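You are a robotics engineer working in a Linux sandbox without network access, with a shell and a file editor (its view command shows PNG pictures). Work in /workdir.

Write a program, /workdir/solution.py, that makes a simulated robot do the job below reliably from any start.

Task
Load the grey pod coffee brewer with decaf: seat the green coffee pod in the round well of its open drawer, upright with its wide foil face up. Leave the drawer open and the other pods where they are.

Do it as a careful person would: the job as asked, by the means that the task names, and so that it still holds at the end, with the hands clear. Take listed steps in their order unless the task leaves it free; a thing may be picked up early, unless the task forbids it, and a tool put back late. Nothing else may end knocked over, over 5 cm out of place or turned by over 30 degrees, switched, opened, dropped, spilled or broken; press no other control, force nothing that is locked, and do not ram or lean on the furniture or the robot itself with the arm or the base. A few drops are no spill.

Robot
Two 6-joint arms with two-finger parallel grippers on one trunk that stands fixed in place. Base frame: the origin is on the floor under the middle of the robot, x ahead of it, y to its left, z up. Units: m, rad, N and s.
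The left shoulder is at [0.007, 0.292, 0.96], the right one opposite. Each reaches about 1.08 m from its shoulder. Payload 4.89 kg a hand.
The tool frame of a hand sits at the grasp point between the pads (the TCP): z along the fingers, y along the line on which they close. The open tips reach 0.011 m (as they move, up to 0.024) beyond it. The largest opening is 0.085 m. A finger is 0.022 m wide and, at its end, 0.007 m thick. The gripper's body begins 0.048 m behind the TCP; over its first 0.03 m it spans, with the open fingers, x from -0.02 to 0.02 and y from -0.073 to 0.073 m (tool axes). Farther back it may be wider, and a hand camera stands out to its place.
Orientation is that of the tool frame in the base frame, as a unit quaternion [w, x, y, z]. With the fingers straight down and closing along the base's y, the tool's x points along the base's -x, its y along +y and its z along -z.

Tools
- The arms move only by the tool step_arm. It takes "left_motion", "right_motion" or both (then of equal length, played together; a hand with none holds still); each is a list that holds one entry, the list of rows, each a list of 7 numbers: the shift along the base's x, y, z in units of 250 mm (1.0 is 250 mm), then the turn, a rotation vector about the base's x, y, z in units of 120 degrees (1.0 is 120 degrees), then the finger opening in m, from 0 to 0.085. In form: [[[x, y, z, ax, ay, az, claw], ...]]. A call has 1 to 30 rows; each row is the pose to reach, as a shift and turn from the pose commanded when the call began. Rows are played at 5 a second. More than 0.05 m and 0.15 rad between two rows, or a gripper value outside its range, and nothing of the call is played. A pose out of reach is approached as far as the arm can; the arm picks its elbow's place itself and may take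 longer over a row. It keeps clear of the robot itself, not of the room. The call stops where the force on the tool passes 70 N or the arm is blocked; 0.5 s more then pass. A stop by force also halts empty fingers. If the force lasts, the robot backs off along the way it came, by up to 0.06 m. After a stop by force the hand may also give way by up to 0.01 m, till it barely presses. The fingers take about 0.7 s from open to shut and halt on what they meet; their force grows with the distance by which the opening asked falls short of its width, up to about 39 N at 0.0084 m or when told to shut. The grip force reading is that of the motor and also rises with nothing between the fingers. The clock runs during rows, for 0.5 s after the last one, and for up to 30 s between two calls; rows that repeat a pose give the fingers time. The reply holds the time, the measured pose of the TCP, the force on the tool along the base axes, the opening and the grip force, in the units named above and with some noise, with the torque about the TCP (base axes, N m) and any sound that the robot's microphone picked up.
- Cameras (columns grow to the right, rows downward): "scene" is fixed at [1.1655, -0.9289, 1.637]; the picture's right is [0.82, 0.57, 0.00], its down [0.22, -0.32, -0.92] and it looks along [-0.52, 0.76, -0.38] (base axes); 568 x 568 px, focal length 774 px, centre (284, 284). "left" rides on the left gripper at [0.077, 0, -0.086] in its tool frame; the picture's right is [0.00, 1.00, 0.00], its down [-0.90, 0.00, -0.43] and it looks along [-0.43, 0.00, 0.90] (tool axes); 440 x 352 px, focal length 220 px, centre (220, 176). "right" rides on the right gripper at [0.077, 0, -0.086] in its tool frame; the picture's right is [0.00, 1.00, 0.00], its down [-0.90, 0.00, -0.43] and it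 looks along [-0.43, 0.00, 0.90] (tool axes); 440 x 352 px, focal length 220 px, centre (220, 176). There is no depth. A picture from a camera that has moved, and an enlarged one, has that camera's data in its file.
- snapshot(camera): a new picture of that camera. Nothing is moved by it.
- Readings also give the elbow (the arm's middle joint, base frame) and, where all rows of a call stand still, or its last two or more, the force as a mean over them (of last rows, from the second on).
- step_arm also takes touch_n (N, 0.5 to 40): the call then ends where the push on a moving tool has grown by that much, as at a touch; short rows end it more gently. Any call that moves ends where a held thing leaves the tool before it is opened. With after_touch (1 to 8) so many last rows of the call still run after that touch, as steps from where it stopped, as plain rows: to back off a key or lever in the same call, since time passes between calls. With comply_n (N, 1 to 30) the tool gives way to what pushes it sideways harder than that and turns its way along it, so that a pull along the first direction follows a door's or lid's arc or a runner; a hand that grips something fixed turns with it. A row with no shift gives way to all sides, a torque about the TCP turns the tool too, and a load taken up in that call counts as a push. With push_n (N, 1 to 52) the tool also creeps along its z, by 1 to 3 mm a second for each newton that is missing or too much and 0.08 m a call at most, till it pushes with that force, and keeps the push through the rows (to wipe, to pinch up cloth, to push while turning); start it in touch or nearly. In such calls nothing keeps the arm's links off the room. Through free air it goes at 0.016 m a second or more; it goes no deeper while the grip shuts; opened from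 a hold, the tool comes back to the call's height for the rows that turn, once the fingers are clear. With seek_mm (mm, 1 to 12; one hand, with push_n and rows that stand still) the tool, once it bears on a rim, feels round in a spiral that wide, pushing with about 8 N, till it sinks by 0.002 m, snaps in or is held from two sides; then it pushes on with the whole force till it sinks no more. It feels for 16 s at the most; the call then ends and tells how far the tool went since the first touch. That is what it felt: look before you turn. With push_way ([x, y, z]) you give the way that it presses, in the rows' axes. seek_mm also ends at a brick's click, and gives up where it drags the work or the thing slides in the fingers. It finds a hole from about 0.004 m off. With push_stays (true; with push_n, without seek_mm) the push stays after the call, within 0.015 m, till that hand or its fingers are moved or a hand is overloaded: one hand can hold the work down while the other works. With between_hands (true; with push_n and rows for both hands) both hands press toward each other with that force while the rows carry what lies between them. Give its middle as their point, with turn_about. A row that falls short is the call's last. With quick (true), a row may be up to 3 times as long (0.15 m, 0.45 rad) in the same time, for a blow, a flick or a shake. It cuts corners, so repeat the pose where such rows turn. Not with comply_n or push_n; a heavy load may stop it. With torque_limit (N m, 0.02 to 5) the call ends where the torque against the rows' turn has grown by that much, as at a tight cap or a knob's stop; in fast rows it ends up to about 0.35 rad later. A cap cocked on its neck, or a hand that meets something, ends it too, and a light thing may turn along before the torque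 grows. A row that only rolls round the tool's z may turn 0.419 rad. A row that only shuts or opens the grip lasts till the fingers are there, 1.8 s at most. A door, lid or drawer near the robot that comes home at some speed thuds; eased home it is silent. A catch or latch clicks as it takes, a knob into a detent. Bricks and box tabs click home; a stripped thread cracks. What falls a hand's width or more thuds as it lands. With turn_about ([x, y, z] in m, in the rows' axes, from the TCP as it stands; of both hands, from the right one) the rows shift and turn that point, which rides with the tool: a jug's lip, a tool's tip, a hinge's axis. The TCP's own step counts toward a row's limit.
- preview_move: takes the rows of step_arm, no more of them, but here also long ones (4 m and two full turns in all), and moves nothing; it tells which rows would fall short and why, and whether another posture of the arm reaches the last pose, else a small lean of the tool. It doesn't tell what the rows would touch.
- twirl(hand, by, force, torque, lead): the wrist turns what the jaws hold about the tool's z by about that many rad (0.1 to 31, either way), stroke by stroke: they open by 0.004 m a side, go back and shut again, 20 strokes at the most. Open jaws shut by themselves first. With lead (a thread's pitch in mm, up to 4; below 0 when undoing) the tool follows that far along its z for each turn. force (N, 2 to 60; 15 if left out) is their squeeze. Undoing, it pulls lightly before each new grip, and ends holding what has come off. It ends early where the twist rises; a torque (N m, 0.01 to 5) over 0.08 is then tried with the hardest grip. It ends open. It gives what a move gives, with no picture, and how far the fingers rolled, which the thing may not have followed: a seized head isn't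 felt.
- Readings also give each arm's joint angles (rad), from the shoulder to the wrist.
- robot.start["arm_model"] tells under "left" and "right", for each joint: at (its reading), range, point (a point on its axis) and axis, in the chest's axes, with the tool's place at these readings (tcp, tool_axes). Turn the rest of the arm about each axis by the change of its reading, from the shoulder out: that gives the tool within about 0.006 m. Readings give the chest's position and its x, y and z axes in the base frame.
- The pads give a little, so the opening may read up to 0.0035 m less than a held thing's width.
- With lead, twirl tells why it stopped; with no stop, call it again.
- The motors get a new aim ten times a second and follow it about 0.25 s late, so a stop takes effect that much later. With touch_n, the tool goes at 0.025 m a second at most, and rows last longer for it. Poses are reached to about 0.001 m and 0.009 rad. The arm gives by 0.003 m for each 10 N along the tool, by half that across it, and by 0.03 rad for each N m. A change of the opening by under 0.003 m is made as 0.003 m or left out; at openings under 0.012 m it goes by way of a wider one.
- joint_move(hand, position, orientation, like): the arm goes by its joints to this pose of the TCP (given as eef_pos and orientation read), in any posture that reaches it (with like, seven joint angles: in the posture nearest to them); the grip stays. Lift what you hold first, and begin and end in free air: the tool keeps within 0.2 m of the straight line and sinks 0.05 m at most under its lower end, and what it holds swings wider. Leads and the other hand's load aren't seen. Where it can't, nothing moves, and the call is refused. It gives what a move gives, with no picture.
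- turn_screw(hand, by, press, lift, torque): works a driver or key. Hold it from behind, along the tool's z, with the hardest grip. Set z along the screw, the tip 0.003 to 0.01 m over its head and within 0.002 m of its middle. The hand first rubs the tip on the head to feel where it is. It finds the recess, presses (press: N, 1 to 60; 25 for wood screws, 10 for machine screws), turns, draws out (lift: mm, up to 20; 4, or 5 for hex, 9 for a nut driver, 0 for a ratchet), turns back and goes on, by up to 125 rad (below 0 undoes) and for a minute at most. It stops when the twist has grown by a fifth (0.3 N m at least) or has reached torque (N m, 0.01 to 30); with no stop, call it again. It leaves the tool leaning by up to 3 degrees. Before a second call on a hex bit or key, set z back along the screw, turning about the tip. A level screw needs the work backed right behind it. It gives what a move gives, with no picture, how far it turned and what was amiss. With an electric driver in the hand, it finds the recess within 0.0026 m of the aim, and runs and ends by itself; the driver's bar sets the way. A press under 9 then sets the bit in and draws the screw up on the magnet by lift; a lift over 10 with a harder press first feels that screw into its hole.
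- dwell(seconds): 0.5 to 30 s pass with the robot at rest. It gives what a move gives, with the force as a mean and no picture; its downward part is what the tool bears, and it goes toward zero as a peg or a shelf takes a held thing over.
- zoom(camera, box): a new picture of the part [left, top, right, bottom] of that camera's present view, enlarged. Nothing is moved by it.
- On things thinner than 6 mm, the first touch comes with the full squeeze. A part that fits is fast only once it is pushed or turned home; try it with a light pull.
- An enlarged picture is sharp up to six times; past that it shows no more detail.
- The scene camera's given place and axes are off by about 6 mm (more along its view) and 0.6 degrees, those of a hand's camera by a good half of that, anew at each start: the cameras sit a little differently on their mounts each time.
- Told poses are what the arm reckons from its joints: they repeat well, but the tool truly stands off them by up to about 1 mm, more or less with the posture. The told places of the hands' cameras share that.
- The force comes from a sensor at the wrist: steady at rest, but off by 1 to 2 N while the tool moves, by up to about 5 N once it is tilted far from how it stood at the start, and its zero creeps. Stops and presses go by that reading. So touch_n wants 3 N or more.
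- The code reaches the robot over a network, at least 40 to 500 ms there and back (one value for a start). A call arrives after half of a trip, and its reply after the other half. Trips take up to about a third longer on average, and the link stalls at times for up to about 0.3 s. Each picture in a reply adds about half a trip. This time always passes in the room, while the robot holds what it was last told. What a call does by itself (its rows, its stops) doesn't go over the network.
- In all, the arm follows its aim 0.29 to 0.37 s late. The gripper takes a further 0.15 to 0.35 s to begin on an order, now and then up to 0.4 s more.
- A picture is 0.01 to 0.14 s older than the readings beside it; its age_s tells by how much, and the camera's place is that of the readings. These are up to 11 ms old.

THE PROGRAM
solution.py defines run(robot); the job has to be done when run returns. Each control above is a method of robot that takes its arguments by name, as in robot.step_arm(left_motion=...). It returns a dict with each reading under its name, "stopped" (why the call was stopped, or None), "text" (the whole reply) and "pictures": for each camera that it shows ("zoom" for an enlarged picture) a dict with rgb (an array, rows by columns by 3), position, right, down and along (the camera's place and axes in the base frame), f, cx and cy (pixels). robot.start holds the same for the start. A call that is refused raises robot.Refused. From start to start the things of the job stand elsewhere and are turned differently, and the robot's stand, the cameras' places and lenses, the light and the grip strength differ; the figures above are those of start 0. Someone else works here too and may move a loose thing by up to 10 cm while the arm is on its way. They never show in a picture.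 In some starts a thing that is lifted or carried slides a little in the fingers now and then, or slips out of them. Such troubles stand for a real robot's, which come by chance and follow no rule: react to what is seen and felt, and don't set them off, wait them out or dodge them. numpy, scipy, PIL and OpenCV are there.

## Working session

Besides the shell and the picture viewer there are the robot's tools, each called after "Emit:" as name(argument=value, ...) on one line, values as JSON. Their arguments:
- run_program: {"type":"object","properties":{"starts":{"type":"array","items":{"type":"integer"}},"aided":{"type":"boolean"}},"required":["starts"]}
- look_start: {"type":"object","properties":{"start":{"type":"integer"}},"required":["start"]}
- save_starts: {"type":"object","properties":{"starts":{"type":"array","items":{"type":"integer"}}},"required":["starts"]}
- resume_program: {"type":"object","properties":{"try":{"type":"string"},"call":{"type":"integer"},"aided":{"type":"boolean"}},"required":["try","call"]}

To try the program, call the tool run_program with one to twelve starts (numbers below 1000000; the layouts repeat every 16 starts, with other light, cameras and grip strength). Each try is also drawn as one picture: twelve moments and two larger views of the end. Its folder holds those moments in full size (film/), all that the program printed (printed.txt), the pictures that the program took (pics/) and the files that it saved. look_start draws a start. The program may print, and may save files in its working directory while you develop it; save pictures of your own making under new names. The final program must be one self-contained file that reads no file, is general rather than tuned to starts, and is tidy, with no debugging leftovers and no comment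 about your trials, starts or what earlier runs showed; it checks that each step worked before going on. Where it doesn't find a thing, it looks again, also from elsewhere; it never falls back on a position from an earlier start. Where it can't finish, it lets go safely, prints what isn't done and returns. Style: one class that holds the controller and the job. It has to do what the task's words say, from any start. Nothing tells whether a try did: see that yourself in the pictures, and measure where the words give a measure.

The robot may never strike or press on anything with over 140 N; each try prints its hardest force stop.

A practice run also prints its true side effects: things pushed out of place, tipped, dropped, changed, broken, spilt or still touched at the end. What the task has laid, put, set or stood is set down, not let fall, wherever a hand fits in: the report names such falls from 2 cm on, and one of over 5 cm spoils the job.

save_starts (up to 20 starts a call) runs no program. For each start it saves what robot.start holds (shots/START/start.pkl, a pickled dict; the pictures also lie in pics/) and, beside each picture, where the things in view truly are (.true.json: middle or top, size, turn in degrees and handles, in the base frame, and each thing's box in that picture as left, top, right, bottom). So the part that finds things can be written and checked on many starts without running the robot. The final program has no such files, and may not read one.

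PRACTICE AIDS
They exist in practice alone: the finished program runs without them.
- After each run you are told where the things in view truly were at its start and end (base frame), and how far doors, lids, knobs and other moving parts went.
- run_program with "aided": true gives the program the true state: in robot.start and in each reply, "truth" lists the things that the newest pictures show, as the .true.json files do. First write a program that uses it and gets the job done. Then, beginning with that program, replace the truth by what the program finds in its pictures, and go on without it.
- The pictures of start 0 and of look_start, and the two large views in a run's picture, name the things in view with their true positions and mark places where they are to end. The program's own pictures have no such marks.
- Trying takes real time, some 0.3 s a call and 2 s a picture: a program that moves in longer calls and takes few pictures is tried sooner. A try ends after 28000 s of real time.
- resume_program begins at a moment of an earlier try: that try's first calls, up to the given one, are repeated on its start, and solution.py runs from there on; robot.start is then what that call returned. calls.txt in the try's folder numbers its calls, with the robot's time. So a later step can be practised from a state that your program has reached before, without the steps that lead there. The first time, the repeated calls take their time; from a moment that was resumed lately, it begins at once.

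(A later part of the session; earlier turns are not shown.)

```bash
cd /workdir && cat -n dev/main.py | sed -n 1,420p
```

```text
     1	"""Seat the green coffee pod, foil up, in the open drawer of the brewer.
     2	
     3	The brewer and the pod are found by fitting their outlines to the pictures. The
     4	pod is taken by its rim with the hand leaning back, so that the wrist keeps
     5	clear of what hangs over the brewer, and is lowered into the well till it
     6	touches. Poses are 4 x 4 frames in the base frame; lengths are in metres.
     7	"""
     8	import cv2
     9	import numpy as np
    10	from scipy import ndimage
    11	from scipy.optimize import least_squares
    12	from scipy.spatial.transform import Rotation
    13	
    14	UP = np.array([0.0, 0.0, 1.0])
    15	SIDES = {"left": 1, "right": -1}
    16	
    17	# The brewer as rounded boxes (low corner, high corner, radius). Its origin is
    18	# the middle of the well's floor, and x points the way that the drawer opens.
    19	BREWER = np.array([
    20	    [48, -35, -3.5, 56, 35, 48, 2.5],         # front plate of the drawer
    21	    [-31, -33, -3, 48, 33, 23.5, 1],          # tray of the drawer
    22	    [-304, -60, -18, -37.5, 60, 62.5, 4],     # head
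    23	    [-147, -60, -262, -25, 60, -225, 12],     # drip tray
    24	    [-327, -59.5, -262, -143, 59.5, 0, 21],   # column
    25	    [56, -26, 15, 82, 26, 27, 5],             # handle
    26	    [-262, 60, -262, -158, 172, -50, 10],     # water tank
    27	]) / 1000
    28	PLATE, TRAY, HEAD = BREWER[:3]
    29	EDGE_SPACING = (0.006, 0.012, 0.016, 0.018, 0.03)  # for the parts that have clear edges
    30	
    31	# The pod's origin is its middle, and z points to the foil.
    32	POD_HALF, POD_FOOT, POD_NECK, POD_RIM = 0.0205, 0.017, 0.021, 0.023
    33	UPRIGHT, LYING, OVERTURNED = np.radians([0, 82, 180])  # its axis at rest, from straight up
    34	
    35	CAMERA = np.array([0.077, 0.0, -0.086])               # in the tool's axes
    36	SIGHT = np.array([-np.sin(0.24), 0.0, np.cos(0.24)])  # a line of sight that clears the fingers
    37	JOINTS = [0, 1, 3, 4, 5, 6]
    38	OPEN, SQUEEZE = 0.066, 0.0065
    39	DEEP, SHALLOW = -0.003, 0.007                         # from the TCP to the held rim, along the fingers
    40	TRAVEL, CARRY, CREEP = 0.035, 0.025, 0.008            # per row
    41	LIFT = 0.065
    42	SEAT_LEANS = np.radians([35, 42, 48])
    43	HEADINGS = np.radians(np.arange(-180, 180, 15))
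    44	CIRCLE = np.array([[np.cos(a), np.sin(a)] for a in np.linspace(0, 2 * np.pi, 48, endpoint=False)])
    45	MAP_CORNER, MAP_CELL, MAP_SHAPE = np.array([0.1, -0.9]), 0.005, (220, 360)
    46	
    47	
    48	# Geometry
    49	
    50	def unit(v):
    51	    return v / np.linalg.norm(v, axis=-1, keepdims=True)
    52	
    53	
    54	def grid(*steps):
    55	    return np.stack(np.meshgrid(*steps, indexing="ij"), -1).reshape(-1, len(steps))
    56	
    57	
    58	def heading_of(v):
    59	    return np.arctan2(v[..., 1], v[..., 0])
    60	
    61	
    62	def turn(vectors):
    63	    vectors = np.asarray(vectors, float)
    64	    return Rotation.from_rotvec(vectors.reshape(-1, 3)).as_matrix().reshape(*vectors.shape, 3)
    65	
    66	
    67	def turn_between(a, b):
    68	    """The rotation vectors that take the axes of the frames a to those of b."""
    69	    change = b[..., :3, :3] @ np.swapaxes(a[..., :3, :3], -1, -2)
    70	    return Rotation.from_matrix(change.reshape(-1, 3, 3)).as_rotvec().reshape(change.shape[:-1])
    71	
    72	
    73	def apart(a, b):
    74	    """The distance and the angle between frames."""
    75	    return (np.linalg.norm(b[..., :3, 3] - a[..., :3, 3], axis=-1),
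    76	            np.linalg.norm(turn_between(a, b), axis=-1))
    77	
    78	
    79	def leaning(heading, angle):
    80	    """Axes whose z leans from straight up by the angle, toward the heading."""
    81	    return turn(np.multiply.outer(heading, UP)) @ turn(np.multiply.outer(angle, [0, 1, 0]))
    82	
    83	
    84	def tool_axes(heading, tilt):
    85	    """Axes of a hand whose fingers lean from straight down toward the heading."""
    86	    return leaning(heading, np.pi - tilt)
    87	
    88	
    89	def frame(origin, axes):
    90	    frames = np.zeros(np.broadcast_shapes(np.shape(origin)[:-1], axes.shape[:-2]) + (4, 4))
    91	    frames[..., :3, :3], frames[..., :3, 3], frames[..., 3, 3] = axes, origin, 1
    92	    return frames
    93	
    94	
    95	def shifted(frames, shift):
    96	    return frame(frames[..., :3, 3] + shift, frames[..., :3, :3])
    97	
    98	
    99	def backed(frames, distance):
   100	    return shifted(frames, -distance * frames[..., :3, 2])
   101	
   102	
   103	def to_world(frames, points):
   104	    return points @ np.swapaxes(frames[..., :3, :3], -1, -2) + frames[..., None, :3, 3]
   105	
   106	
   107	def to_local(pose, points):
   108	    return (points - pose[:3, 3]) @ pose[:3, :3]
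   109	
   110	
   111	def between(a, b, count, long_way=False):
   112	    """So many even steps from the frames a to the frames b, the last of them b."""
   113	    spin = turn_between(a, b)
   114	    if long_way:
   115	        spin = spin - 2 * np.pi * unit(spin + 1e-9 * UP)
   116	    shares = np.arange(1, count + 1) / count
   117	    return frame(a[..., :3, 3] + np.multiply.outer(shares, b[..., :3, 3] - a[..., :3, 3]),
   118	                 turn(np.multiply.outer(shares, spin)) @ a[..., :3, :3])
   119	
   120	
   121	def ring(radius, height):
   122	    return np.c_[radius * CIRCLE, np.full(len(CIRCLE), height)]
   123	
   124	
   125	# Pictures
   126	
   127	def make_view(picture, mount):
   128	    axes = np.array([picture["right"], picture["down"], picture["along"]], float).T
   129	    smooth = cv2.GaussianBlur(picture["rgb"].astype(np.float32), (0, 0), 0.9)
   130	    return dict(rgb=smooth, log=np.log(smooth + 25), axes=axes, f=picture["f"],
   131	                eye=picture["position"] + axes @ mount,
   132	                middle=np.array([picture["cx"], picture["cy"]]) - 0.5,
   133	                size=np.array(smooth.shape[1::-1]))
   134	
   135	
   136	def depth(view, points):
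   137	    return np.maximum((points - view["eye"]) @ view["axes"][:, 2], 1e-3)
   138	
   139	
   140	def project(view, points):
   141	    across = (points - view["eye"]) @ view["axes"][:, :2]
   142	    return view["middle"] + view["f"] * across / depth(view, points)[..., None]
   143	
   144	
   145	def in_frame(view, pixels):
   146	    return ((pixels > 3) & (pixels < view["size"] - 3)).all(-1)
   147	
   148	
   149	def sample(image, pixels):
   150	    """The image's values at pixels that come as rows by columns by 2."""
   151	    return cv2.remap(image, pixels.astype(np.float32), None, cv2.INTER_LINEAR,
   152	                     borderMode=cv2.BORDER_REPLICATE)
   153	
   154	
   155	def mount_error(view, tool, opening):
   156	    """How far a hand's camera sits off its told place, from the light sides of the pads."""
   157	    x, y0, y1, z0, z1 = 0.011, 0.0012, 0.0067, -0.0265, 0.0085
   158	    rim = [(y, z, way, 0) for z in np.linspace(z0 + 0.002, z1 - 0.004, 8)
   159	           for y, way in ((y0, 1), (y1, -1))]
   160	    rim += [(y, z, 0, way) for y in np.linspace(y0 + 0.0015, y1 - 0.0015, 4)
   161	            for z, way in ((z0, 1), (z1, -1))]
   162	    points = np.array([[x, s * (opening / 2 + y), z] for y, z, _, _ in rim for s in (-1, 1)])
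   163	    inward = np.array([[0, s * dy, dz] for _, _, dy, dz in rim for s in (-1, 1)])
   164	    grey, best = view["log"].mean(2), np.zeros(3)
   165	    for step, count, gap in ((0.001, 13, 0.0009), (0.0002, 7, 0.0005)):
   166	        tries = best + step * grid(*[np.arange(-count, count + 1)] * 3)
   167	        tools = shifted(tool, -tries @ view["axes"].T)
   168	        inner, outer = (sample(grey, project(view, to_world(tools, points + g * inward)))
   169	                        for g in (gap, -gap))
   170	        score = np.tanh((inner - outer) / 0.5).mean(1)
   171	        best = tries[score.argmax()]
   172	    return best if score.max() > 0.3 else np.zeros(3)
   173	
   174	
   175	def find_edges(view, pixels, normals, span, reach):
   176	    """How far along each normal the likeliest colour edge lies, and how strong it is."""
   177	    steps = np.arange(-np.ceil(reach.max()) - 2, np.ceil(reach.max()) + 3)
   178	    lines = pixels[:, None] + normals[:, None] * steps[:, None]
   179	    profile = sum(sample(view["log"], lines + k * span[:, None]) for k in np.linspace(-1, 1, 5)) / 5
   180	    slope = np.linalg.norm(profile[:, 2:] - profile[:, :-2], axis=2) / 2
   181	    before, here, after, steps = slope[:, :-2], slope[:, 1:-1], slope[:, 2:], steps[2:-2]
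   182	    strength = here * ((here >= after) & (here > before))
   183	    offset = steps + 0.5 * (before - after) / np.minimum(before - 2 * here + after, -1e-9)
   184	    likely = np.sqrt(strength) * np.exp(-(steps / reach[:, None]) ** 2)
   185	    best = np.arange(len(pixels)), likely.argmax(1)
   186	    return np.where(strength[best] > 0, offset[best], 0), strength[best]
   187	
   188	
   189	def match_outline(view, outline, pose, reach):
   190	    """Per point of an outline: how it moves with the pose, its gap to an edge, trust and noise."""
   191	    eye = to_local(pose, view["eye"])
   192	    points, tangents = outline(eye)
   193	    seen = in_frame(view, project(view, to_world(pose, points)))
   194	    if not seen.any():
   195	        return np.zeros((0, 9))
   196	    points, tangents = points[seen], tangents[seen]
   197	    normals = unit(np.cross(tangents, eye - points))
   198	    pixels = project(view, to_world(pose, points))
   199	    span = project(view, to_world(pose, points + tangents)) - pixels
   200	    across = normals @ pose[:3, :3].T @ view["axes"][:, :2]
   201	    scale = view["f"] / depth(view, to_world(pose, points)) / np.linalg.norm(across, axis=1)
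   202	    offset, strength = find_edges(view, pixels, unit(across), span, np.minimum(reach * scale + 1, 30))
   203	    return np.c_[normals, np.cross(points, normals), offset / scale,
   204	                 np.clip((strength - 0.008) / 0.03, 0, 1), np.maximum(reach / 3, 0.7 / scale)]
   205	
   206	
   207	def fit_outline(views, outline, pose, doubt, reaches):
   208	    """Move a model till its outline lies on the edges in the views.
   209	
   210	    The doubt tells how far it may shift along and turn about its own axes.
   211	    Gives the share of the outline that was found, and the new pose.
   212	    """
   213	    moved, prior = np.zeros(6), np.asarray(doubt) ** -2.0
   214	    for reach in reaches:
   215	        matches = np.concatenate([match_outline(view, outline, pose, reach) for view in views])
   216	        if len(matches) < 30:
   217	            return 0.0, pose
   218	        rows, (gaps, trust, noise), step = matches[:, :6], matches[:, 6:].T, np.zeros(6)
   219	        for _ in range(6):
   220	            found = trust / (1 + ((gaps - rows @ step) / noise) ** 2)
   221	            weighted = rows.T * found / (2 * noise) ** 2
   222	            step = np.linalg.solve(weighted @ rows + np.diag(prior), weighted @ gaps - prior * moved)
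   223	        pose, moved = pose @ frame(step[:3], turn(step[3:])), moved + step
   224	    return found.mean(), pose
   225	
   226	
   227	def best_first(fits):
   228	    return sorted(fits, key=lambda fit: -fit[0])
   229	
   230	
   231	# The brewer and the counter
   232	
   233	def brewer_edges():
   234	    """Points along the brewer's edges: the part, the point, its tangent and its outward sides."""
   235	    found = []
   236	    for part, (box, spacing) in enumerate(zip(BREWER, EDGE_SPACING)):
   237	        middle, half = (box[:3] + box[3:6]) / 2, (box[3:6] - box[:3]) / 2 - box[6]
   238	        for k, along in enumerate(np.eye(3)):
   239	            count = int(2 * half[k] / spacing + 0.3)
   240	            for t, a, b in grid(np.arange(count) + 0.5, [-1, 1], [-1, 1]):
   241	                sides = np.roll([0, a, b], k)
   242	                point = middle + half * (sides + along * (2 * t / count - 1))
   243	                found.append([part, *point, *along, *sides])
   244	    found = np.array(found)
   245	    return found[:, 0].astype(int), found[:, 1:4], found[:, 4:7], found[:, 7:]
   246	
   247	
   248	BREWER_EDGES = brewer_edges()
   249	
   250	
   251	def brewer_outline(eye):
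   252	    """Points and short tangents on the contours of the brewer's parts, as seen from the eye."""
   253	    part, core, along, sides = BREWER_EDGES
   254	    normals = unit(np.cross(along, eye - core))
   255	    normals *= np.sign((normals * sides).sum(1, keepdims=True))
   256	    contour = (normals * sides).min(1) > -1e-9
   257	    part, points, along = part[contour], (core + BREWER[part, 6:] * normals)[contour], along[contour]
   258	    inset, sight = 0.3 * BREWER[:, None, 6:], eye - points + 1e-9
   259	    a = (BREWER[:, None, :3] + inset - points) / sight
   260	    b = (BREWER[:, None, 3:6] - inset - points) / sight
   261	    hidden = np.maximum(np.minimum(a, b).max(-1), 0) < np.maximum(a, b).min(-1)
   262	    hidden[part, np.arange(len(part))] = False
   263	    return points[~hidden.any(0)], 0.003 * along[~hidden.any(0)]
   264	
   265	
   266	def brewer_distance(brewer, points):
   267	    local = to_local(brewer, points)[..., None, :]
   268	    past = np.maximum(BREWER[:, :3] - local, local - BREWER[:, 3:6]) + BREWER[:, 6:]
   269	    return (np.linalg.norm(np.maximum(past, 0), axis=-1) - BREWER[:, 6]).min(-1)
   270	
   271	
   272	def light_spots(views):
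   273	    """The places within reach that look lightest and greyest in all of the views."""
   274	    steps = np.arange(0.35, 1.05, 0.01), np.arange(-0.7, 0.7, 0.01), np.arange(0.95, 1.45, 0.01)
   275	    points, score = grid(*steps).reshape(*map(len, steps), 3), 0
   276	    for view in views:
   277	        pale = 2 * view["log"].min(2) - view["log"].max(2)
   278	        pale = cv2.GaussianBlur(pale, (0, 0), 7) - 0.5 * cv2.GaussianBlur(pale, (0, 0), 25)
   279	        pixels = project(view, points.reshape(-1, len(steps[2]), 3))
   280	        score = score + np.where(in_frame(view, pixels), sample(pale, pixels), -np.inf)
   281	    score = score.reshape(points.shape[:3])
   282	    peaks = (score == ndimage.maximum_filter(score, 5)) & np.isfinite(score)
   283	    return points[peaks][np.argsort(-score[peaks])[:10]]
   284	
   285	
   286	def find_brewer(views):
   287	    """Try each light spot as the drawer's front plate; gives the best fit."""
   288	    fits = [(0.0, frame(spot, leaning(heading_of(-spot) + angle, 0))
   289	             @ frame(-(PLATE[:3] + PLATE[3:6]) / 2, np.eye(3)))
   290	            for spot in light_spots(views) for angle in np.radians(np.arange(-84, 85, 14))]
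   291	    doubt = [0.015] * 3 + [1e-5, 1e-5, 0.15]
   292	    for keep, reaches in ((20, (0.015, 0.012)), (5, (0.012, 0.008, 0.008, 0.005)), (1, (0.005, 0.003, 0.003))):
   293	        fits = best_first(fit_outline(views, brewer_outline, pose, doubt, reaches) for _, pose in fits)[:keep]
   294	    return fits[0] if fits else (0.0, None)
   295	
   296	
   297	def map_counter(views, height, middle):
   298	    """Each cell's distance from all that isn't bare counter, and the heading of the room's lines.
   299	
   300	    The counter's colour is taken from around the given middle. The green pod counts as bare.
   301	    """
   302	    cells = grid(*map(np.arange, MAP_SHAPE)).reshape(*MAP_SHAPE, 2) * MAP_CELL + MAP_CORNER
   303	    near = np.linalg.norm(cells - middle[:2], axis=2) < 0.2
   304	    bare, lines = np.zeros(MAP_SHAPE, bool), 0j
   305	    for view in views:
   306	        pixels = project(view, np.dstack([cells, np.full(MAP_SHAPE, height)]))
   307	        seen = in_frame(view, pixels) & (pixels[..., 1] < 0.57 * view["size"][1])  # not the fingers
   308	        if not (seen & near).any():
   309	            continue
   310	        colour = sample(view["log"], pixels)
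   311	        change = colour - np.median(colour[seen & near], axis=0)
   312	        plain = (abs(change.mean(2)) < 0.3) & (change.std(2) < 0.05)
   313	        green = ndimage.binary_dilation(is_green(sample(view["rgb"], pixels)), iterations=2)
   314	        bare |= seen & (plain | green)
   315	        grey = cv2.GaussianBlur(colour.mean(2), (0, 0), 1.5)
   316	        slope = cv2.Scharr(grey, -1, 0, 1) + 1j * cv2.Scharr(grey, -1, 1, 0)
   317	        lines += (np.exp(4j * np.angle(slope)) * np.minimum(abs(slope), 1))[seen].sum()
   318	    return ndimage.distance_transform_edt(bare) * MAP_CELL, np.angle(lines) / 4
   319	
   320	
   321	# The pod
   322	
   323	def pod_outline(eye):
   324	    """Points and short tangents on the contours of the pod, as seen from the eye."""
   325	    flare = (POD_NECK - POD_FOOT) / (2 * POD_HALF)
   326	    grazing = np.clip((POD_FOOT + flare * (eye[2] + POD_HALF)) / np.hypot(*eye[:2]), -1, 1)
   327	    around = np.cross(UP, ring(1, 0))
   328	    foot = (CIRCLE @ unit(eye[:2]) > grazing) != (eye[2] < -POD_HALF)
   329	    points, tangents = ring(POD_FOOT, -POD_HALF)[foot], around[foot]
   330	    for side in (-1, 1) if abs(grazing) < 1 else ():
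   331	        outward = turn(side * np.arccos(grazing) * UP) @ unit(eye * [1, 1, 0])
   332	        flank = np.tile(UP + flare * outward, (12, 1))
   333	        heights = np.linspace(0.1, 1.8, 12)[:, None] * POD_HALF
   334	        points = np.r_[points, POD_FOOT * outward - POD_HALF * UP + heights * flank]
   335	        tangents = np.r_[tangents, flank]
   336	    at_foil = points + (eye - points) * (POD_HALF - points[:, 2:]) / (eye[2] - points[:, 2:])
   337	    seen = (eye[2] < POD_HALF) | (np.hypot(*at_foil[:, :2].T) > POD_RIM)
   338	    return np.r_[points[seen], ring(POD_RIM, POD_HALF)], 0.001 * np.r_[tangents[seen], around]
   339	
   340	
   341	POD_HULL = np.r_[ring(POD_FOOT, -POD_HALF), ring(POD_RIM, POD_HALF)]
   342	
   343	
   344	def is_green(rgb):
   345	    red, green, blue = cv2.split(rgb)
   346	    return (green - np.maximum(red, 0.85 * blue)) / (green + 20) > 0.17
   347	
   348	
   349	def green_patches(view):
   350	    """The convex hulls of the green patches in a view, the largest first."""
   351	    _, labels, stats, _ = cv2.connectedComponentsWithStats(is_green(view["rgb"]).astype(np.uint8))
   352	    areas = stats[:, cv2.CC_STAT_AREA]
   353	    return [cv2.convexHull(cv2.findNonZero((labels == k).astype(np.uint8)))[:, 0].astype(float)
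   354	            for k in 1 + np.argsort(-areas[1:])[:6] if areas[k] > 25]
   355	
   356	
   357	def patch_at(view, centre):
   358	    """The largest green patch that may be a pod at about this place, or None."""
   359	    reach = 0.05 * view["f"] / depth(view, centre)
   360	    return next((hull for hull in green_patches(view)
   361	                 if np.linalg.norm(hull.mean(0) - project(view, centre)) < reach), None)
   362	
   363	
   364	def fit_patches(views, hulls, pose, doubt):
   365	    """How well the pod can be made to cover these green patches, and its pose then.
   366	
   367	    Glare and fingers hide parts of it, so green that is missing counts less than green outside.
   368	    """
   369	    def misfit(x, noise):
   370	        points = to_world(pose @ frame(x[:3], turn(x[3:])), POD_HULL)
   371	        past = np.concatenate([((hull @ CIRCLE.T).max(0) - (project(view, points) @ CIRCLE.T).max(0))
   372	                               * depth(view, pose[:3, 3]) / view["f"] for view, hull in zip(views, hulls)])
   373	        return np.r_[np.sqrt(np.log1p((past / noise) ** 2)) * np.where(past < 0, -0.5, 1), x / doubt]
   374	
   375	    x = np.zeros(6)
   376	    for noise in (0.004, 0.001):
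   377	        fit = least_squares(misfit, x, x_scale=[0.001] * 3 + [0.05] * 3, args=(noise,), max_nfev=15)
   378	        x = fit.x
   379	    return -fit.cost, pose @ frame(x[:3], turn(x[3:]))
   380	
   381	
   382	def fit_pod(views, guesses, shift, lean):
   383	    """The pod's pose, within about this shift and lean of one of the guesses, or None."""
   384	    hulls = [patch_at(view, guesses[0][:3, 3]) for view in views]
   385	    if any(hull is None for hull in hulls):
   386	        return None
   387	    doubt = np.array([shift] * 3 + [lean, lean, 1e-3])
   388	    rough = best_first(fit_patches(views, hulls, guess, doubt) for guess in guesses)[:3]
   389	    nearer = unit(views[-1]["eye"] - guesses[0][:3, 3])  # glare makes a patch look small, so far
   390	    starts = guesses[:1] + [shifted(pose, k * nearer) for _, pose in rough for k in (0, 0.004, 0.008)]
   391	    reaches = (0.003, 0.003, 0.002, 0.0015, 0.001, 0.001)
   392	    share, pose = best_first(fit_outline(views, pod_outline, start, doubt, reaches) for start in starts)[0]
   393	    return pose if share > 0.5 else None
   394	
   395	
   396	def at_rest(pod, heading):
   397	    """The pod's frame with its y level, and its axis as it stands or lies if it's near to that."""
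   398	    axis = pod[:3, 2]
   399	    lean = np.arccos(np.clip(axis[2], -1, 1))
   400	    lean = next((rest for rest in (UPRIGHT, LYING, OVERTURNED) if abs(lean - rest) < 0.2), lean)
   401	    return frame(pod[:3, 3], leaning(heading if lean in (UPRIGHT, OVERTURNED) else heading_of(axis), lean))
   402	
   403	
   404	def pod_grasps():
   405	    """Ways to hold the pod: the hand's frames in the pod's, the widths held and what each costs.
   406	
   407	    A deep hold on the rim is the secure one. The others serve to turn a fallen pod.
   408	    """
   409	    rim, body, straight, across = POD_HALF * UP, -0.008 * UP, np.eye(3), turn(np.pi / 2 * UP)
   410	    kinds = [(rim, lean, straight, DEEP, 0.045, 3.5) for lean in SEAT_LEANS]
   411	    for sign in (1, -1):
   412	        kinds += [(rim, sign * lean, straight, SHALLOW, 0.045, 4.0 if lean < 0.9 else 7.0)
   413	                  for lean in np.radians([20, 35, 42, 50, 65, 82, 100, 115, 130])]
   414	        kinds += [(body, sign * lean, straight, 0.003, 0.040, 7.5) for lean in np.radians([128, 135])]
   415	        kinds += [(0 * UP, sign * np.pi / 2, across, back, 0.041, cost) for back, cost in ((0.013, 8), (0.027, 9))]
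   416	    holds = [backed(frame(aim, tool_axes(HEADINGS, lean) @ roll), back) for aim, lean, roll, back, _, _ in kinds]
   417	    return (np.concatenate(holds), *np.repeat([kind[4:] for kind in kinds], len(HEADINGS), axis=0).T)
   418	
   419	
   420	# The arm
```

```bash
cd /workdir && cat -n dev/main.py | sed -n 420,900p
```

```text
   420	# The arm
   421	
   422	def hand_spheres(opening):
   423	    """The hand and wrist as spheres (x, y, z, radius) in the tool's axes."""
   424	    tip, pad = 0.024 - 0.013 * (opening / 0.085) ** 2.6, opening / 2 + 0.0035
   425	    side = [(x, pad, tip - z, 0.004) for x in (-0.0075, 0.0075) for z in (0.004, 0.018, 0.033)]
   426	    side += [(0, pad + 0.008, tip - 0.045, 0.013), (0, 0.03 + 0.27 * opening, -0.063, 0.021),
   427	             (0, 0.018, -0.068, 0.023), (0.05, 0.008, -0.096, 0.019), (0.078, 0.008, -0.096, 0.019)]
   428	    middle = [(-0.036, 0, -0.1, 0.024)] + [(0, 0, -z, 0.044) for z in (0.11, 0.15, 0.19, 0.23, 0.27)]
   429	    return np.r_[side, np.multiply(side, [1, -1, 1, 1]), middle]
   430	
   431	
   432	def arm_chain(model, chest, angles):
   433	    """The points and axes of the joints, and the tool's frame, at these joint angles."""
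   434	    link, points, axes = np.broadcast_to(chest, angles.shape[:-1] + (4, 4)), [], []
   435	    for k, joint in enumerate(JOINTS):
   436	        point, axis = np.array(model["point"][joint]), unit(np.array(model["axis"][joint]))
   437	        points.append(link[..., :3, :3] @ point + link[..., :3, 3])
   438	        axes.append(link[..., :3, :3] @ axis)
   439	        spin = turn(np.multiply.outer(angles[..., k] - model["at"][joint], axis))
   440	        link = link @ frame(point - spin @ point, spin)
   441	    return np.stack(points, -2), np.stack(axes, -2), link @ frame(model["tcp"], np.array(model["tool_axes"]).T)
   442	
   443	
   444	def arm_follow(model, chest, angles, routes):
   445	    """The joint angles along routes (steps by routes by 4 by 4), starting from these angles."""
   446	    angles, found = np.tile(angles, (routes.shape[1], 1)), []
   447	    for goals in routes:
   448	        for _ in range(3):
   449	            points, axes, tools = arm_chain(model, chest, angles)
   450	            error = np.c_[goals[:, :3, 3] - tools[:, :3, 3], 0.3 * turn_between(tools, goals)]
   451	            effect = np.concatenate([np.cross(axes, tools[:, None, :3, 3] - points), 0.3 * axes], 2)
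   452	            step = np.linalg.solve(effect @ effect.transpose(0, 2, 1) + 1e-5 * np.eye(6), effect @ error[..., None])
   453	            angles = angles + np.clip(step[..., 0], -0.4, 0.4)
   454	        found.append(angles)
   455	    return np.array(found)
   456	
   457	
   458	class PodLoader:
   459	    """Moves the arms, and loads the brewer with them."""
   460	
   461	    def __init__(self, robot):
   462	        self.robot = robot
   463	        self.state = robot.start
   464	        self.models = robot.start["arm_model"]
   465	        self.chest = frame(robot.start["chest position"], np.array(robot.start["chest axes"]).T)
   466	        self.hand = "right"
   467	        self.opening = OPEN
   468	        self.mounts = {"scene": np.zeros(3)}
   469	        self.brewer = None   # its frame
   470	        self.counter = None  # its height
   471	        self.inward = None   # the level direction toward the wall behind the brewer
   472	        self.free = None     # map of the free room on the counter
   473	        self.pod = None      # where the green pod was last seen
   474	        self.grip = None     # its frame in the tool's axes while it's held
   475	        self.failed = []     # poses that the hand didn't get to
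   476	
   477	    # Reading and moving
   478	
   479	    def tool(self, hand=None):
   480	        hand = hand or self.hand
   481	        w, x, y, z = self.state[f"{hand}_orientation"]
   482	        return frame(self.state[f"{hand}_eef_pos"], Rotation.from_quat([x, y, z, w]).as_matrix())
   483	
   484	    def look(self, camera=None):
   485	        camera = camera or self.hand
   486	        return make_view(self.robot.snapshot(camera=camera)["pictures"][camera], self.mounts[camera])
   487	
   488	    def holding(self):
   489	        return self.grip is not None and self.state[f"{self.hand}_width"] > self.opening + 0.0015
   490	
   491	    def step(self, rows, hand, **options):
   492	        """Play rows of shifts and turns; tells whether they ran without a stop."""
   493	        motion = [[*map(float, row), float(self.opening)] for row in rows]
   494	        try:
   495	            self.state = self.robot.step_arm(**{f"{hand}_motion": [motion]}, **options)
   496	        except self.robot.Refused as refusal:
   497	            print(f"A move was refused: {refusal}")
   498	            return False
   499	        return not self.state["stopped"]
   500	
   501	    def set_fingers(self, opening):
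   502	        self.opening = opening
   503	        self.step(np.zeros((2, 6)), self.hand)
   504	
   505	    def move(self, stops, pace, hand=None, **options):
   506	        """Go straight from pose to pose; tells whether the hand got to the last one."""
   507	        hand = hand or self.hand
   508	        poses = self.tool(hand)[None]
   509	        for stop in stops:
   510	            distance, angle = apart(poses[-1], stop)
   511	            if distance > 0.001 or angle > 0.005:
   512	                poses = np.r_[poses, between(poses[-1], stop, int(max(distance, angle / 3.4) / pace) + 1)]
   513	        for k in range(1, len(poses), 25):
   514	            here, part = self.tool(hand), poses[k:k + 25]
   515	            rows = np.c_[(part[:, :3, 3] - here[:3, 3]) / 0.25, turn_between(here, part) / np.radians(120)]
   516	            if not self.step(rows, hand, **options):
   517	                return False
   518	            distance, angle = apart(self.tool(hand), part[-1])
   519	            if distance > 0.006 or angle > 0.04:
   520	                self.failed.append(stops[-1])
   521	                return False
   522	        return True
   523	
   524	    # Planning
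   525	
   526	    def follow(self, routes):
   527	        angles = np.array(self.state[f"{self.hand}_joint angles"])[JOINTS]
   528	        return arm_follow(self.models[self.hand], self.chest, angles, routes)
   529	
   530	    def behind_drawer(self, points):
   531	        """How far points lie nearer to the wall than the front of the brewer's head."""
   532	        return (points - to_world(self.brewer, np.array([HEAD[3], 0, 0]))) @ self.inward
   533	
   534	    def free_around(self, points):
   535	        cells = np.clip((points[..., :2] - MAP_CORNER) / MAP_CELL + 0.5, 0, np.subtract(MAP_SHAPE, 1)).astype(int)
   536	        return self.free[cells[..., 0], cells[..., 1]]
   537	
   538	    def judge(self, poses, angles, spheres, floor):
   539	        """The strain of standing so (infinite if the arm can't), and the least room left."""
   540	        model = self.models[self.hand]
   541	        joints, _, tools = arm_chain(model, self.chest, angles)
   542	        forearm = [joints[..., 2, :] + k * (joints[..., 3, :] - joints[..., 2, :]) for k in (0, 0.3, 0.6, 0.85, 1)]
   543	        links = np.stack([*forearm, joints[..., 4, :], joints[..., 5, :]], -2)
   544	        points = np.concatenate([to_world(poses, spheres[:, :3]), links], -2)
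   545	        radii = np.r_[spheres[:, 3], np.full(links.shape[-2], 0.06)]
   546	        height, behind = points[..., 2] - self.counter, self.behind_drawer(points)
   547	        overhead = np.maximum(-behind, self.brewer[2, 3] + HEAD[5] + 0.015 - points[..., 2])
   548	        mast = np.linalg.norm(points[..., :2] - self.chest[:2, 3], axis=-1) - 0.07
   549	        room = np.minimum.reduce([height - floor, brewer_distance(self.brewer, points), overhead, mast]) - radii
   550	
   551	        crowding = np.maximum(radii + 0.01 - self.free_around(points), 0) * (height - radii < 0.05)
   552	        elbow, (low, high) = angles[..., 2], np.array(model["range"])[JOINTS].T
   553	        strain = (60 * crowding.max(-1) + 30 * np.maximum(behind + radii, 0).max(-1)
   554	                  + 3 * np.maximum(0.7 - elbow, 0) + 8 * np.maximum(elbow - 2.3, 0))
   555	        reached = (apart(tools, poses)[0] < 0.002) & (elbow > 0.36)
   556	        reached &= ((angles > low + 0.05) & (angles < high - 0.05)).all(-1)
   557	        return np.where(reached, strain, np.inf), room.min(-1)
   558	
   559	    def costs(self, stops, spheres, floor=0.0, margin=0.002):
   560	        """For each choice of poses in turn (stops by choices by 4 by 4), how bad it is to go there."""
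   561	        angles = self.follow(np.r_[between(self.tool(), stops[0], 10), stops])[10:]
   562	        angles[..., 5] = (angles[..., 5] + np.pi) % (2 * np.pi) - np.pi
   563	        strain, room = self.judge(np.array(stops), angles, spheres, floor)
   564	        cost = np.where(room > margin, strain, np.inf).max(0)
   565	        for pose, stop in ((pose, stop) for pose in self.failed for stop in stops):
   566	            distance, angle = apart(pose, stop)
   567	            cost = cost + 2 * ((distance < 0.05) & (angle < 0.3))
   568	        return cost
   569	
   570	    def route_to(self, goal):
   571	        """The stops of the easiest clear way to a pose, or None."""
   572	        here, spheres = self.tool(), hand_spheres(self.opening)
   573	        if self.holding():
   574	            spheres = np.r_[spheres, [[*self.grip[:3, 3], POD_RIM + 0.003]]]
   575	        open_air = to_world(self.brewer, np.array([0.22, 0, 0.1]))[0]
   576	        ends = [np.array([end, shifted(end, 0.1 * UP), backed(end, 0.1), frame(open_air, end[:3, :3])])
   577	                for end in (here, goal)]
   578	        first, last = np.repeat(ends[0], 4, axis=0), np.tile(ends[1], (4, 1, 1))
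   579	        halfway = np.concatenate([between(first, last, 2, long_way)[0] for long_way in (False, True)])
   580	        stops = np.array(np.broadcast_arrays(here, np.r_[first, first], halfway, np.r_[last, last], goal))
   581	        poses = np.concatenate([stops[:1]] + [between(a, b, 8) for a, b in zip(stops, stops[1:])])
   582	        strain, room = self.judge(poses, self.follow(poses), spheres, 0.038)
   583	        distance, angle = apart(stops[:-1], stops[1:])
   584	        cost = distance.sum(0) + 0.15 * angle.sum(0) + 0.1 * strain[1:].mean(0)
   585	        cost += 40 * np.maximum(0.025 - room, 0).mean(0)
   586	        cost[room.min(0) < min(0.004, room[0, 0] - 0.001)] = np.inf
   587	        return stops[1:, cost.argmin()] if np.isfinite(cost.min()) else None
   588	
   589	    def go(self, goals, costs=(0,)):
   590	        """Go to the cheapest goal that has a clear way; gives its index, or None on failure."""
   591	        for k in np.argsort(costs)[:8]:
   592	            route = self.route_to(goals[k]) if np.isfinite(costs[k]) else None
   593	            if route is not None:
   594	                return k if self.move(route, CARRY if self.holding() else TRAVEL) else None
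   595	        return None
   596	
   597	    def view_of(self, target, tilt, distance, earlier=()):
   598	        """A picture of the target from about this tilt and from elsewhere than before, or None."""
   599	        headings, tilts = grid(heading_of(self.inward) + HEADINGS, np.radians([10, 25, 40, 50])).T
   600	        axes = tool_axes(headings, tilts)
   601	        sight = axes @ SIGHT
   602	        poses = frame(target - distance * sight - axes @ CAMERA, axes)
   603	        line = target - np.linspace(0.05, distance, 12)[:, None, None] * sight
   604	        cost = self.costs([poses], hand_spheres(self.opening), 2 * POD_HALF, 0.015)
   605	        cost += 2 * abs(tilts - tilt) + 0.3 * apart(self.tool(), poses)[1] - 0.5 * sight @ self.inward
   606	        cost += 150 * np.maximum(0.03 - brewer_distance(self.brewer, line).min(0), 0)
   607	        for view in earlier:
   608	            cost += 3 * (sight @ unit(target - view["eye"]) > np.cos(0.35))
   609	        return None if self.go(poses, cost) is None else self.look()
   610	
   611	    def placings(self, grip, spot, ledge, headings, tilts, rest):
   612	        """Poses of the hand that put the pod down on a spot so that it rests so, and their costs.
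   613	
   614	        They lie a little past the touch, unless the fingertips would then meet the ledge.
   615	        """
   616	        hands, spheres = frame(0 * UP, tool_axes(*grid(headings, tilts).T)), hand_spheres(2 * POD_RIM)
   617	        askew = abs(np.arccos(np.clip((hands @ grip)[:, 2, 2], -1, 1)) - rest)
   618	        near = askew <= max(askew.min(), 0.25)
   619	        hands, askew, pods = hands[near], askew[near], hands[near] @ grip
   620	        poses = shifted(hands, spot - np.c_[pods[:, :2, 3], to_world(pods, POD_HULL)[..., 2].min(1)])
   621	        tips = (to_world(poses, spheres[:, :3])[..., 2] - spheres[:, 3]).min(1)
   622	        gap = np.maximum(ledge + 0.001 - tips, -0.004)
   623	        poses = shifted(poses, np.outer(gap, UP))
   624	        cost = self.costs([shifted(poses, height * UP) for height in (0.06, 0.008)], spheres)
   625	        return poses, np.where((askew <= 0.25) & (gap < 0.015), cost + 12 * askew, np.inf)
   626	
   627	    def seat_poses(self, grip):
   628	        """Poses of the hand that stand the pod in the well, and their costs."""
   629	        seat, out = self.brewer[:3, 3], self.brewer[:3, 0]
   630	        headings, tilts = heading_of(-out) + np.radians(np.arange(-15, 16, 5)), np.radians(np.arange(26, 53))
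   631	        poses, cost = self.placings(grip, seat, seat[2] + TRAY[5], headings, tilts, UPRIGHT)
   632	        return poses, cost + 3 * abs(poses[:, :3, 1] @ out)
   633	
   634	    def seat_costs(self):
   635	        """For each lean of a deep hold, how hard it is to seat the pod so."""
   636	        holds = backed(frame(POD_HALF * UP, tool_axes(0, SEAT_LEANS)), DEEP)
   637	        costs = [self.seat_poses(np.linalg.inv(hold))[1].min() for hold in holds]
   638	        return costs + 3 * (SEAT_LEANS - SEAT_LEANS[0])
   639	
   640	    # Finding
   641	
   642	    def glimpse(self, views):
   643	        """Roughly where the pod is, from a green patch of its size in the well or on the counter."""
   644	        for view in views:
   645	            for hull in green_patches(view):
   646	                ray = view["axes"] @ np.r_[((hull.min(0) + hull.max(0)) / 2 - view["middle"]) / view["f"], 1]
   647	                for floor, reach in ((self.brewer[2, 3], 0.05), (self.counter, 0.9)):
   648	                    distance = (floor + POD_HALF - view["eye"][2]) / min(ray[2], -1e-3)
   649	                    centre = view["eye"] + distance * ray
   650	                    size = np.ptp(hull @ CIRCLE.T, axis=0).mean() * distance / view["f"]
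   651	                    if 0.025 < size < 0.075 and np.linalg.norm(centre - self.brewer[:3, 3]) < reach:
   652	                        return centre
   653	        return None
   654	
   655	    def survey(self):
   656	        """Find the brewer and map the counter, choose the hand and put the other one aside."""
   657	        pictures, views = self.robot.start["pictures"], []
   658	        for hand in SIDES:
   659	            told = make_view(pictures[hand], np.zeros(3))
   660	            self.mounts[hand] = mount_error(told, self.tool(hand), self.state[f"{hand}_width"])
   661	            views.append(make_view(pictures[hand], self.mounts[hand]))
   662	        height = min(self.tool(hand)[2, 3] for hand in SIDES)
   663	        self.opening = 0.085
   664	        for heading, tilt, spread in ((0, 0.6, 0.2), (0.4, 0.7, 0.17), (-0.4, 0.7, 0.17), (0, 0.45, 0.28)):
   665	            for hand, side in SIDES.items():
   666	                self.move([frame([0.36, side * spread, height], tool_axes(heading, tilt))], TRAVEL, hand)
   667	                views.append(self.look(hand))
   668	            share, self.brewer = find_brewer(views[-2:])
   669	            if share > 0.5:
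   670	                break
   671	        else:
   672	            raise RuntimeError("the brewer was not found")
   673	        seat, out = self.brewer[:3, 3], self.brewer[:3, 0]
   674	        self.counter = seat[2] + BREWER[:, 2].min()
   675	        self.free, lines = map_counter(views, self.counter, seat + 0.15 * out)
   676	        walls = leaning(lines + np.arange(4) * np.pi / 2, 0)[:, :, 0]
   677	        self.inward = walls[(walls @ out).argmin()]
   678	
   679	        centre = self.glimpse(views[::-1] + [self.look("scene")])
   680	        self.pod = frame(seat + 0.2 * out - (seat[2] - self.counter) * UP if centre is None else centre, np.eye(3))
   681	        for self.hand in sorted(SIDES, key=lambda hand: SIDES[hand] * (seat[1] - self.pod[1, 3])):
   682	            if np.isfinite(self.seat_costs().min()):
   683	                break
   684	        else:
   685	            raise RuntimeError("the drawer is out of reach")
   686	        idle = next(hand for hand in SIDES if hand != self.hand)
   687	        self.move([frame([0.28, 0.38 * SIDES[idle], height], tool_axes(0, 0))], TRAVEL, idle)
   688	        self.opening = OPEN
   689	
   690	    def measure_pod(self, centre):
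   691	        """The pod's pose, from two close pictures that agree, or None."""
   692	        views = []
   693	        for tilt in (0.15, 0.7):
   694	            view = self.view_of(centre, tilt, 0.25, views)
   695	            centre = None if view is None else self.glimpse([view])
   696	            if centre is None:
   697	                return None
   698	            views.append(view)
   699	        if np.linalg.norm(centre - self.brewer[:3, 3]) < 0.05:
   700	            pod = fit_pod(views, [shifted(self.brewer, POD_HALF * UP)], 0.005, 0.1)
   701	            if pod is not None and self.in_seat(pod):
   702	                return pod
   703	        rests = [(0, UPRIGHT), (0, OVERTURNED)] + [(heading, LYING) for heading in HEADINGS[::4]]
   704	        return fit_pod(views, [frame(centre, leaning(*rest)) for rest in rests], 0.03, 0.5)
   705	
   706	    def find_pod(self):
   707	        """Look for the pod from here, then from over the counter on all sides, and measure it."""
   708	        around = to_world(self.brewer, np.c_[[0.2, 0.15, 0.1, 0.3, 0.0], [0, 0.3, -0.2, 0.5, 0.2], [0] * 5])
   709	        around[:, 2] = self.counter
   710	        for target in [None, None, self.pod[:3, 3], *around, self.brewer[:3, 3]]:
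   711	            view = self.look() if target is None else self.view_of(target, 0.3, 0.4)
   712	            centre = self.glimpse(([] if view is None else [view]) + [self.look("scene")])
   713	            pod = None if centre is None else self.measure_pod(centre)
   714	            if pod is not None:
   715	                self.pod = at_rest(pod, heading_of(self.inward))
   716	                return
   717	        raise RuntimeError("the green pod was not found")
   718	
   719	    def in_seat(self, pod, leeway=0.006):
   720	        offset = to_local(self.brewer, pod[:3, 3]) - POD_HALF * UP
   721	        return abs(offset[:2]).max() < 0.011 and abs(offset[2]) < leeway and pod[2, 2] > np.cos(0.25)
   722	
   723	    def check_grip(self, view):
   724	        """See how the pod sits in the fingers now; tells whether it was seen there."""
   725	        pod = fit_pod([view], [self.tool() @ self.grip], 0.006, 0.15)
   726	        if pod is not None:
   727	            self.pod, self.grip = pod, np.linalg.inv(self.tool()) @ pod
   728	        return pod is not None
   729	
   730	    # The job
   731	
   732	    def let_go(self):
   733	        self.set_fingers(OPEN)
   734	        self.grip = None
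   735	        self.move([backed(self.tool(), 0.07)], CARRY)
   736	
   737	    def pick_up(self):
   738	        """Take the pod, if possible in a way that lets it be seated; back off if it moves."""
   739	        holds, widths, cost = pod_grasps()
   740	        direct = np.repeat(self.seat_costs(), len(HEADINGS))
   741	        cost[:len(direct)] = np.minimum(direct, cost[:len(direct)])
   742	        grasps = self.pod @ holds
   743	        cost += np.maximum(self.costs([backed(grasps, 0.09), backed(grasps, 0.04), grasps], hand_spheres(OPEN)),
   744	                           self.costs([grasps, shifted(grasps, LIFT * UP)], hand_spheres(2 * POD_RIM)))
   745	        cost += 0.2 * apart(self.tool(), grasps)[1] - grasps[:, :3, 2] @ self.inward
   746	        k = self.go(backed(grasps, 0.09), cost)
   747	        if k is None:
   748	            print("The hand found no way to the pod.")
   749	            return
   750	        for ahead, leeway in ((0.045, 0.012), (0.0, 0.005), (None, 0.004)):
   751	            pod = fit_pod([self.look()], [self.pod], 0.008, 0.02)
   752	            if pod is None or apart(pod, self.pod)[0] > leeway:
   753	                print("The pod is not where it was.")
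   754	                return self.let_go()
   755	            self.pod = shifted(self.pod, pod[:3, 3] - self.pod[:3, 3])
   756	            if ahead is not None and not self.move([backed(self.pod @ holds[k], ahead)], CREEP, touch_n=6):
   757	                print("The hand was stopped on its way to the pod.")
   758	                self.failed.append(grasps[k])
   759	                return self.let_go()
   760	        self.grip = np.linalg.inv(self.tool()) @ self.pod
   761	        self.set_fingers(widths[k] - SQUEEZE)
   762	        gripped = self.holding() and self.check_grip(self.look())
   763	        if not gripped or np.linalg.norm((self.grip @ holds[k])[:3, 3]) > 0.006:
   764	            print("The pod is not well between the fingers.")
   765	            return self.let_go()
   766	        self.move([shifted(self.tool(), LIFT * UP)], CARRY / 2)
   767	
   768	    def lower(self, pose):
   769	        """Lower the pod to this pose of the hand, or till it touches; tells whether it is down."""
   770	        self.move([pose], CREEP, touch_n=4)
   771	        return self.holding() and self.tool()[2, 3] < pose[2, 3] + 0.009
   772	
   773	    def seat_pose(self):
   774	        """The best pose for seating the pod as it is held now, or None."""
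   775	        poses, cost = self.seat_poses(self.grip)
   776	        cost += np.minimum(3 * apart(self.tool(), poses)[1], 0.5)
   777	        return poses[cost.argmin()] if np.isfinite(cost.min()) else None
   778	
   779	    def seat_pod(self):
   780	        """Carry the pod to the drawer and stand it in the well, if it's held securely for that."""
   781	        self.check_grip(self.look())
   782	        pose = self.seat_pose()
   783	        if pose is None or to_world(self.grip, POD_HALF * UP)[0, 2] > SHALLOW - 0.003:
   784	            return
   785	        front = shifted(pose, 0.15 * self.brewer[:3, 0] + 0.06 * UP)
   786	        self.go([shifted(front, (self.tool()[2, 3] - front[2, 3]) * UP)])
   787	        if not self.holding() or self.go([front]) is None:
   788	            return
   789	        for height, pace in ((0.06, CARRY), (0.025, CREEP)):
   790	            if not self.move([shifted(pose, height * UP)], pace):
   791	                return
   792	            view = self.look()
   793	            self.check_grip(view)
   794	            share, brewer = fit_outline([view], brewer_outline, self.brewer, [0.004] * 3 + [1e-5, 1e-5, 0.02],
   795	                                        (0.005, 0.004, 0.003, 0.002, 0.0015, 0.001))
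   796	            self.brewer = brewer if share > 0.35 else self.brewer
   797	            pose = self.seat_pose()
   798	            if pose is None:
   799	                return
   800	        if self.lower(pose):
   801	            self.check_grip(self.look())
   802	            if self.in_seat(self.tool() @ self.grip, 0.017):
   803	                return self.let_go()
   804	        if self.holding():
   805	            print("The pod did not go down into the well.")
   806	            self.move([shifted(self.tool(), 0.06 * UP)], CREEP)
   807	
   808	    def put_aside(self):
   809	        """Put the pod down on open counter: upright, or else lying so that it can be taken well."""
   810	        self.check_grip(self.look())
   811	        spots = to_world(self.brewer, grid(np.arange(0.1, 0.35, 0.02), np.arange(-0.2, 0.4, 0.02), [0]))
   812	        spots[:, 2] = self.counter
   813	        handy = np.linalg.norm(to_local(self.brewer, spots)[:, :2] - [0.17, 0.1], axis=1)
   814	        spot = spots[(np.minimum(self.free_around(spots), 0.15) - 0.3 * handy).argmax()]
   815	        tilts = np.radians(np.arange(-56, 57, 4))
   816	        for rest in (UPRIGHT, LYING):
   817	            poses, cost = self.placings(self.grip, spot, self.counter, HEADINGS, tilts, rest)
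   818	            cost += 0.3 * apart(self.tool(), poses)[1] + 2 * np.maximum((poses @ self.grip)[:, :3, 2] @ self.inward, -0.3)
   819	            k = self.go(shifted(poses, LIFT * UP), cost)
   820	            if k is not None and self.lower(poses[k]):
   821	                self.pod = self.tool() @ self.grip
   822	                return self.let_go()
   823	            if not self.holding():
   824	                return
   825	
   826	    def load(self):
   827	        self.survey()
   828	        for _ in range(16):
   829	            self.find_pod()
   830	            if self.in_seat(self.pod):
   831	                print("The green pod stands in the well, foil up.")
   832	                return
   833	            self.pick_up()
   834	            for carry in (self.seat_pod, self.seat_pod, self.put_aside, self.put_aside):
   835	                if self.holding():
   836	                    carry()
   837	            if self.holding():
   838	                raise RuntimeError("no place was found to put the pod")
   839	            if self.grip is not None:
   840	                print("The pod slipped out of the fingers.")
   841	                self.pod = frame([*self.tool()[:2, 3], self.counter], np.eye(3))
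   842	                self.let_go()
   843	                self.state = self.robot.dwell(seconds=1.0)
   844	        raise RuntimeError("it did not get into the well")
   845	
   846	
   847	def run(robot):
   848	    loader = PodLoader(robot)
   849	    try:
   850	        loader.load()
   851	    except RuntimeError as trouble:
   852	        print(f"The green pod is not seated: {trouble}.")
```

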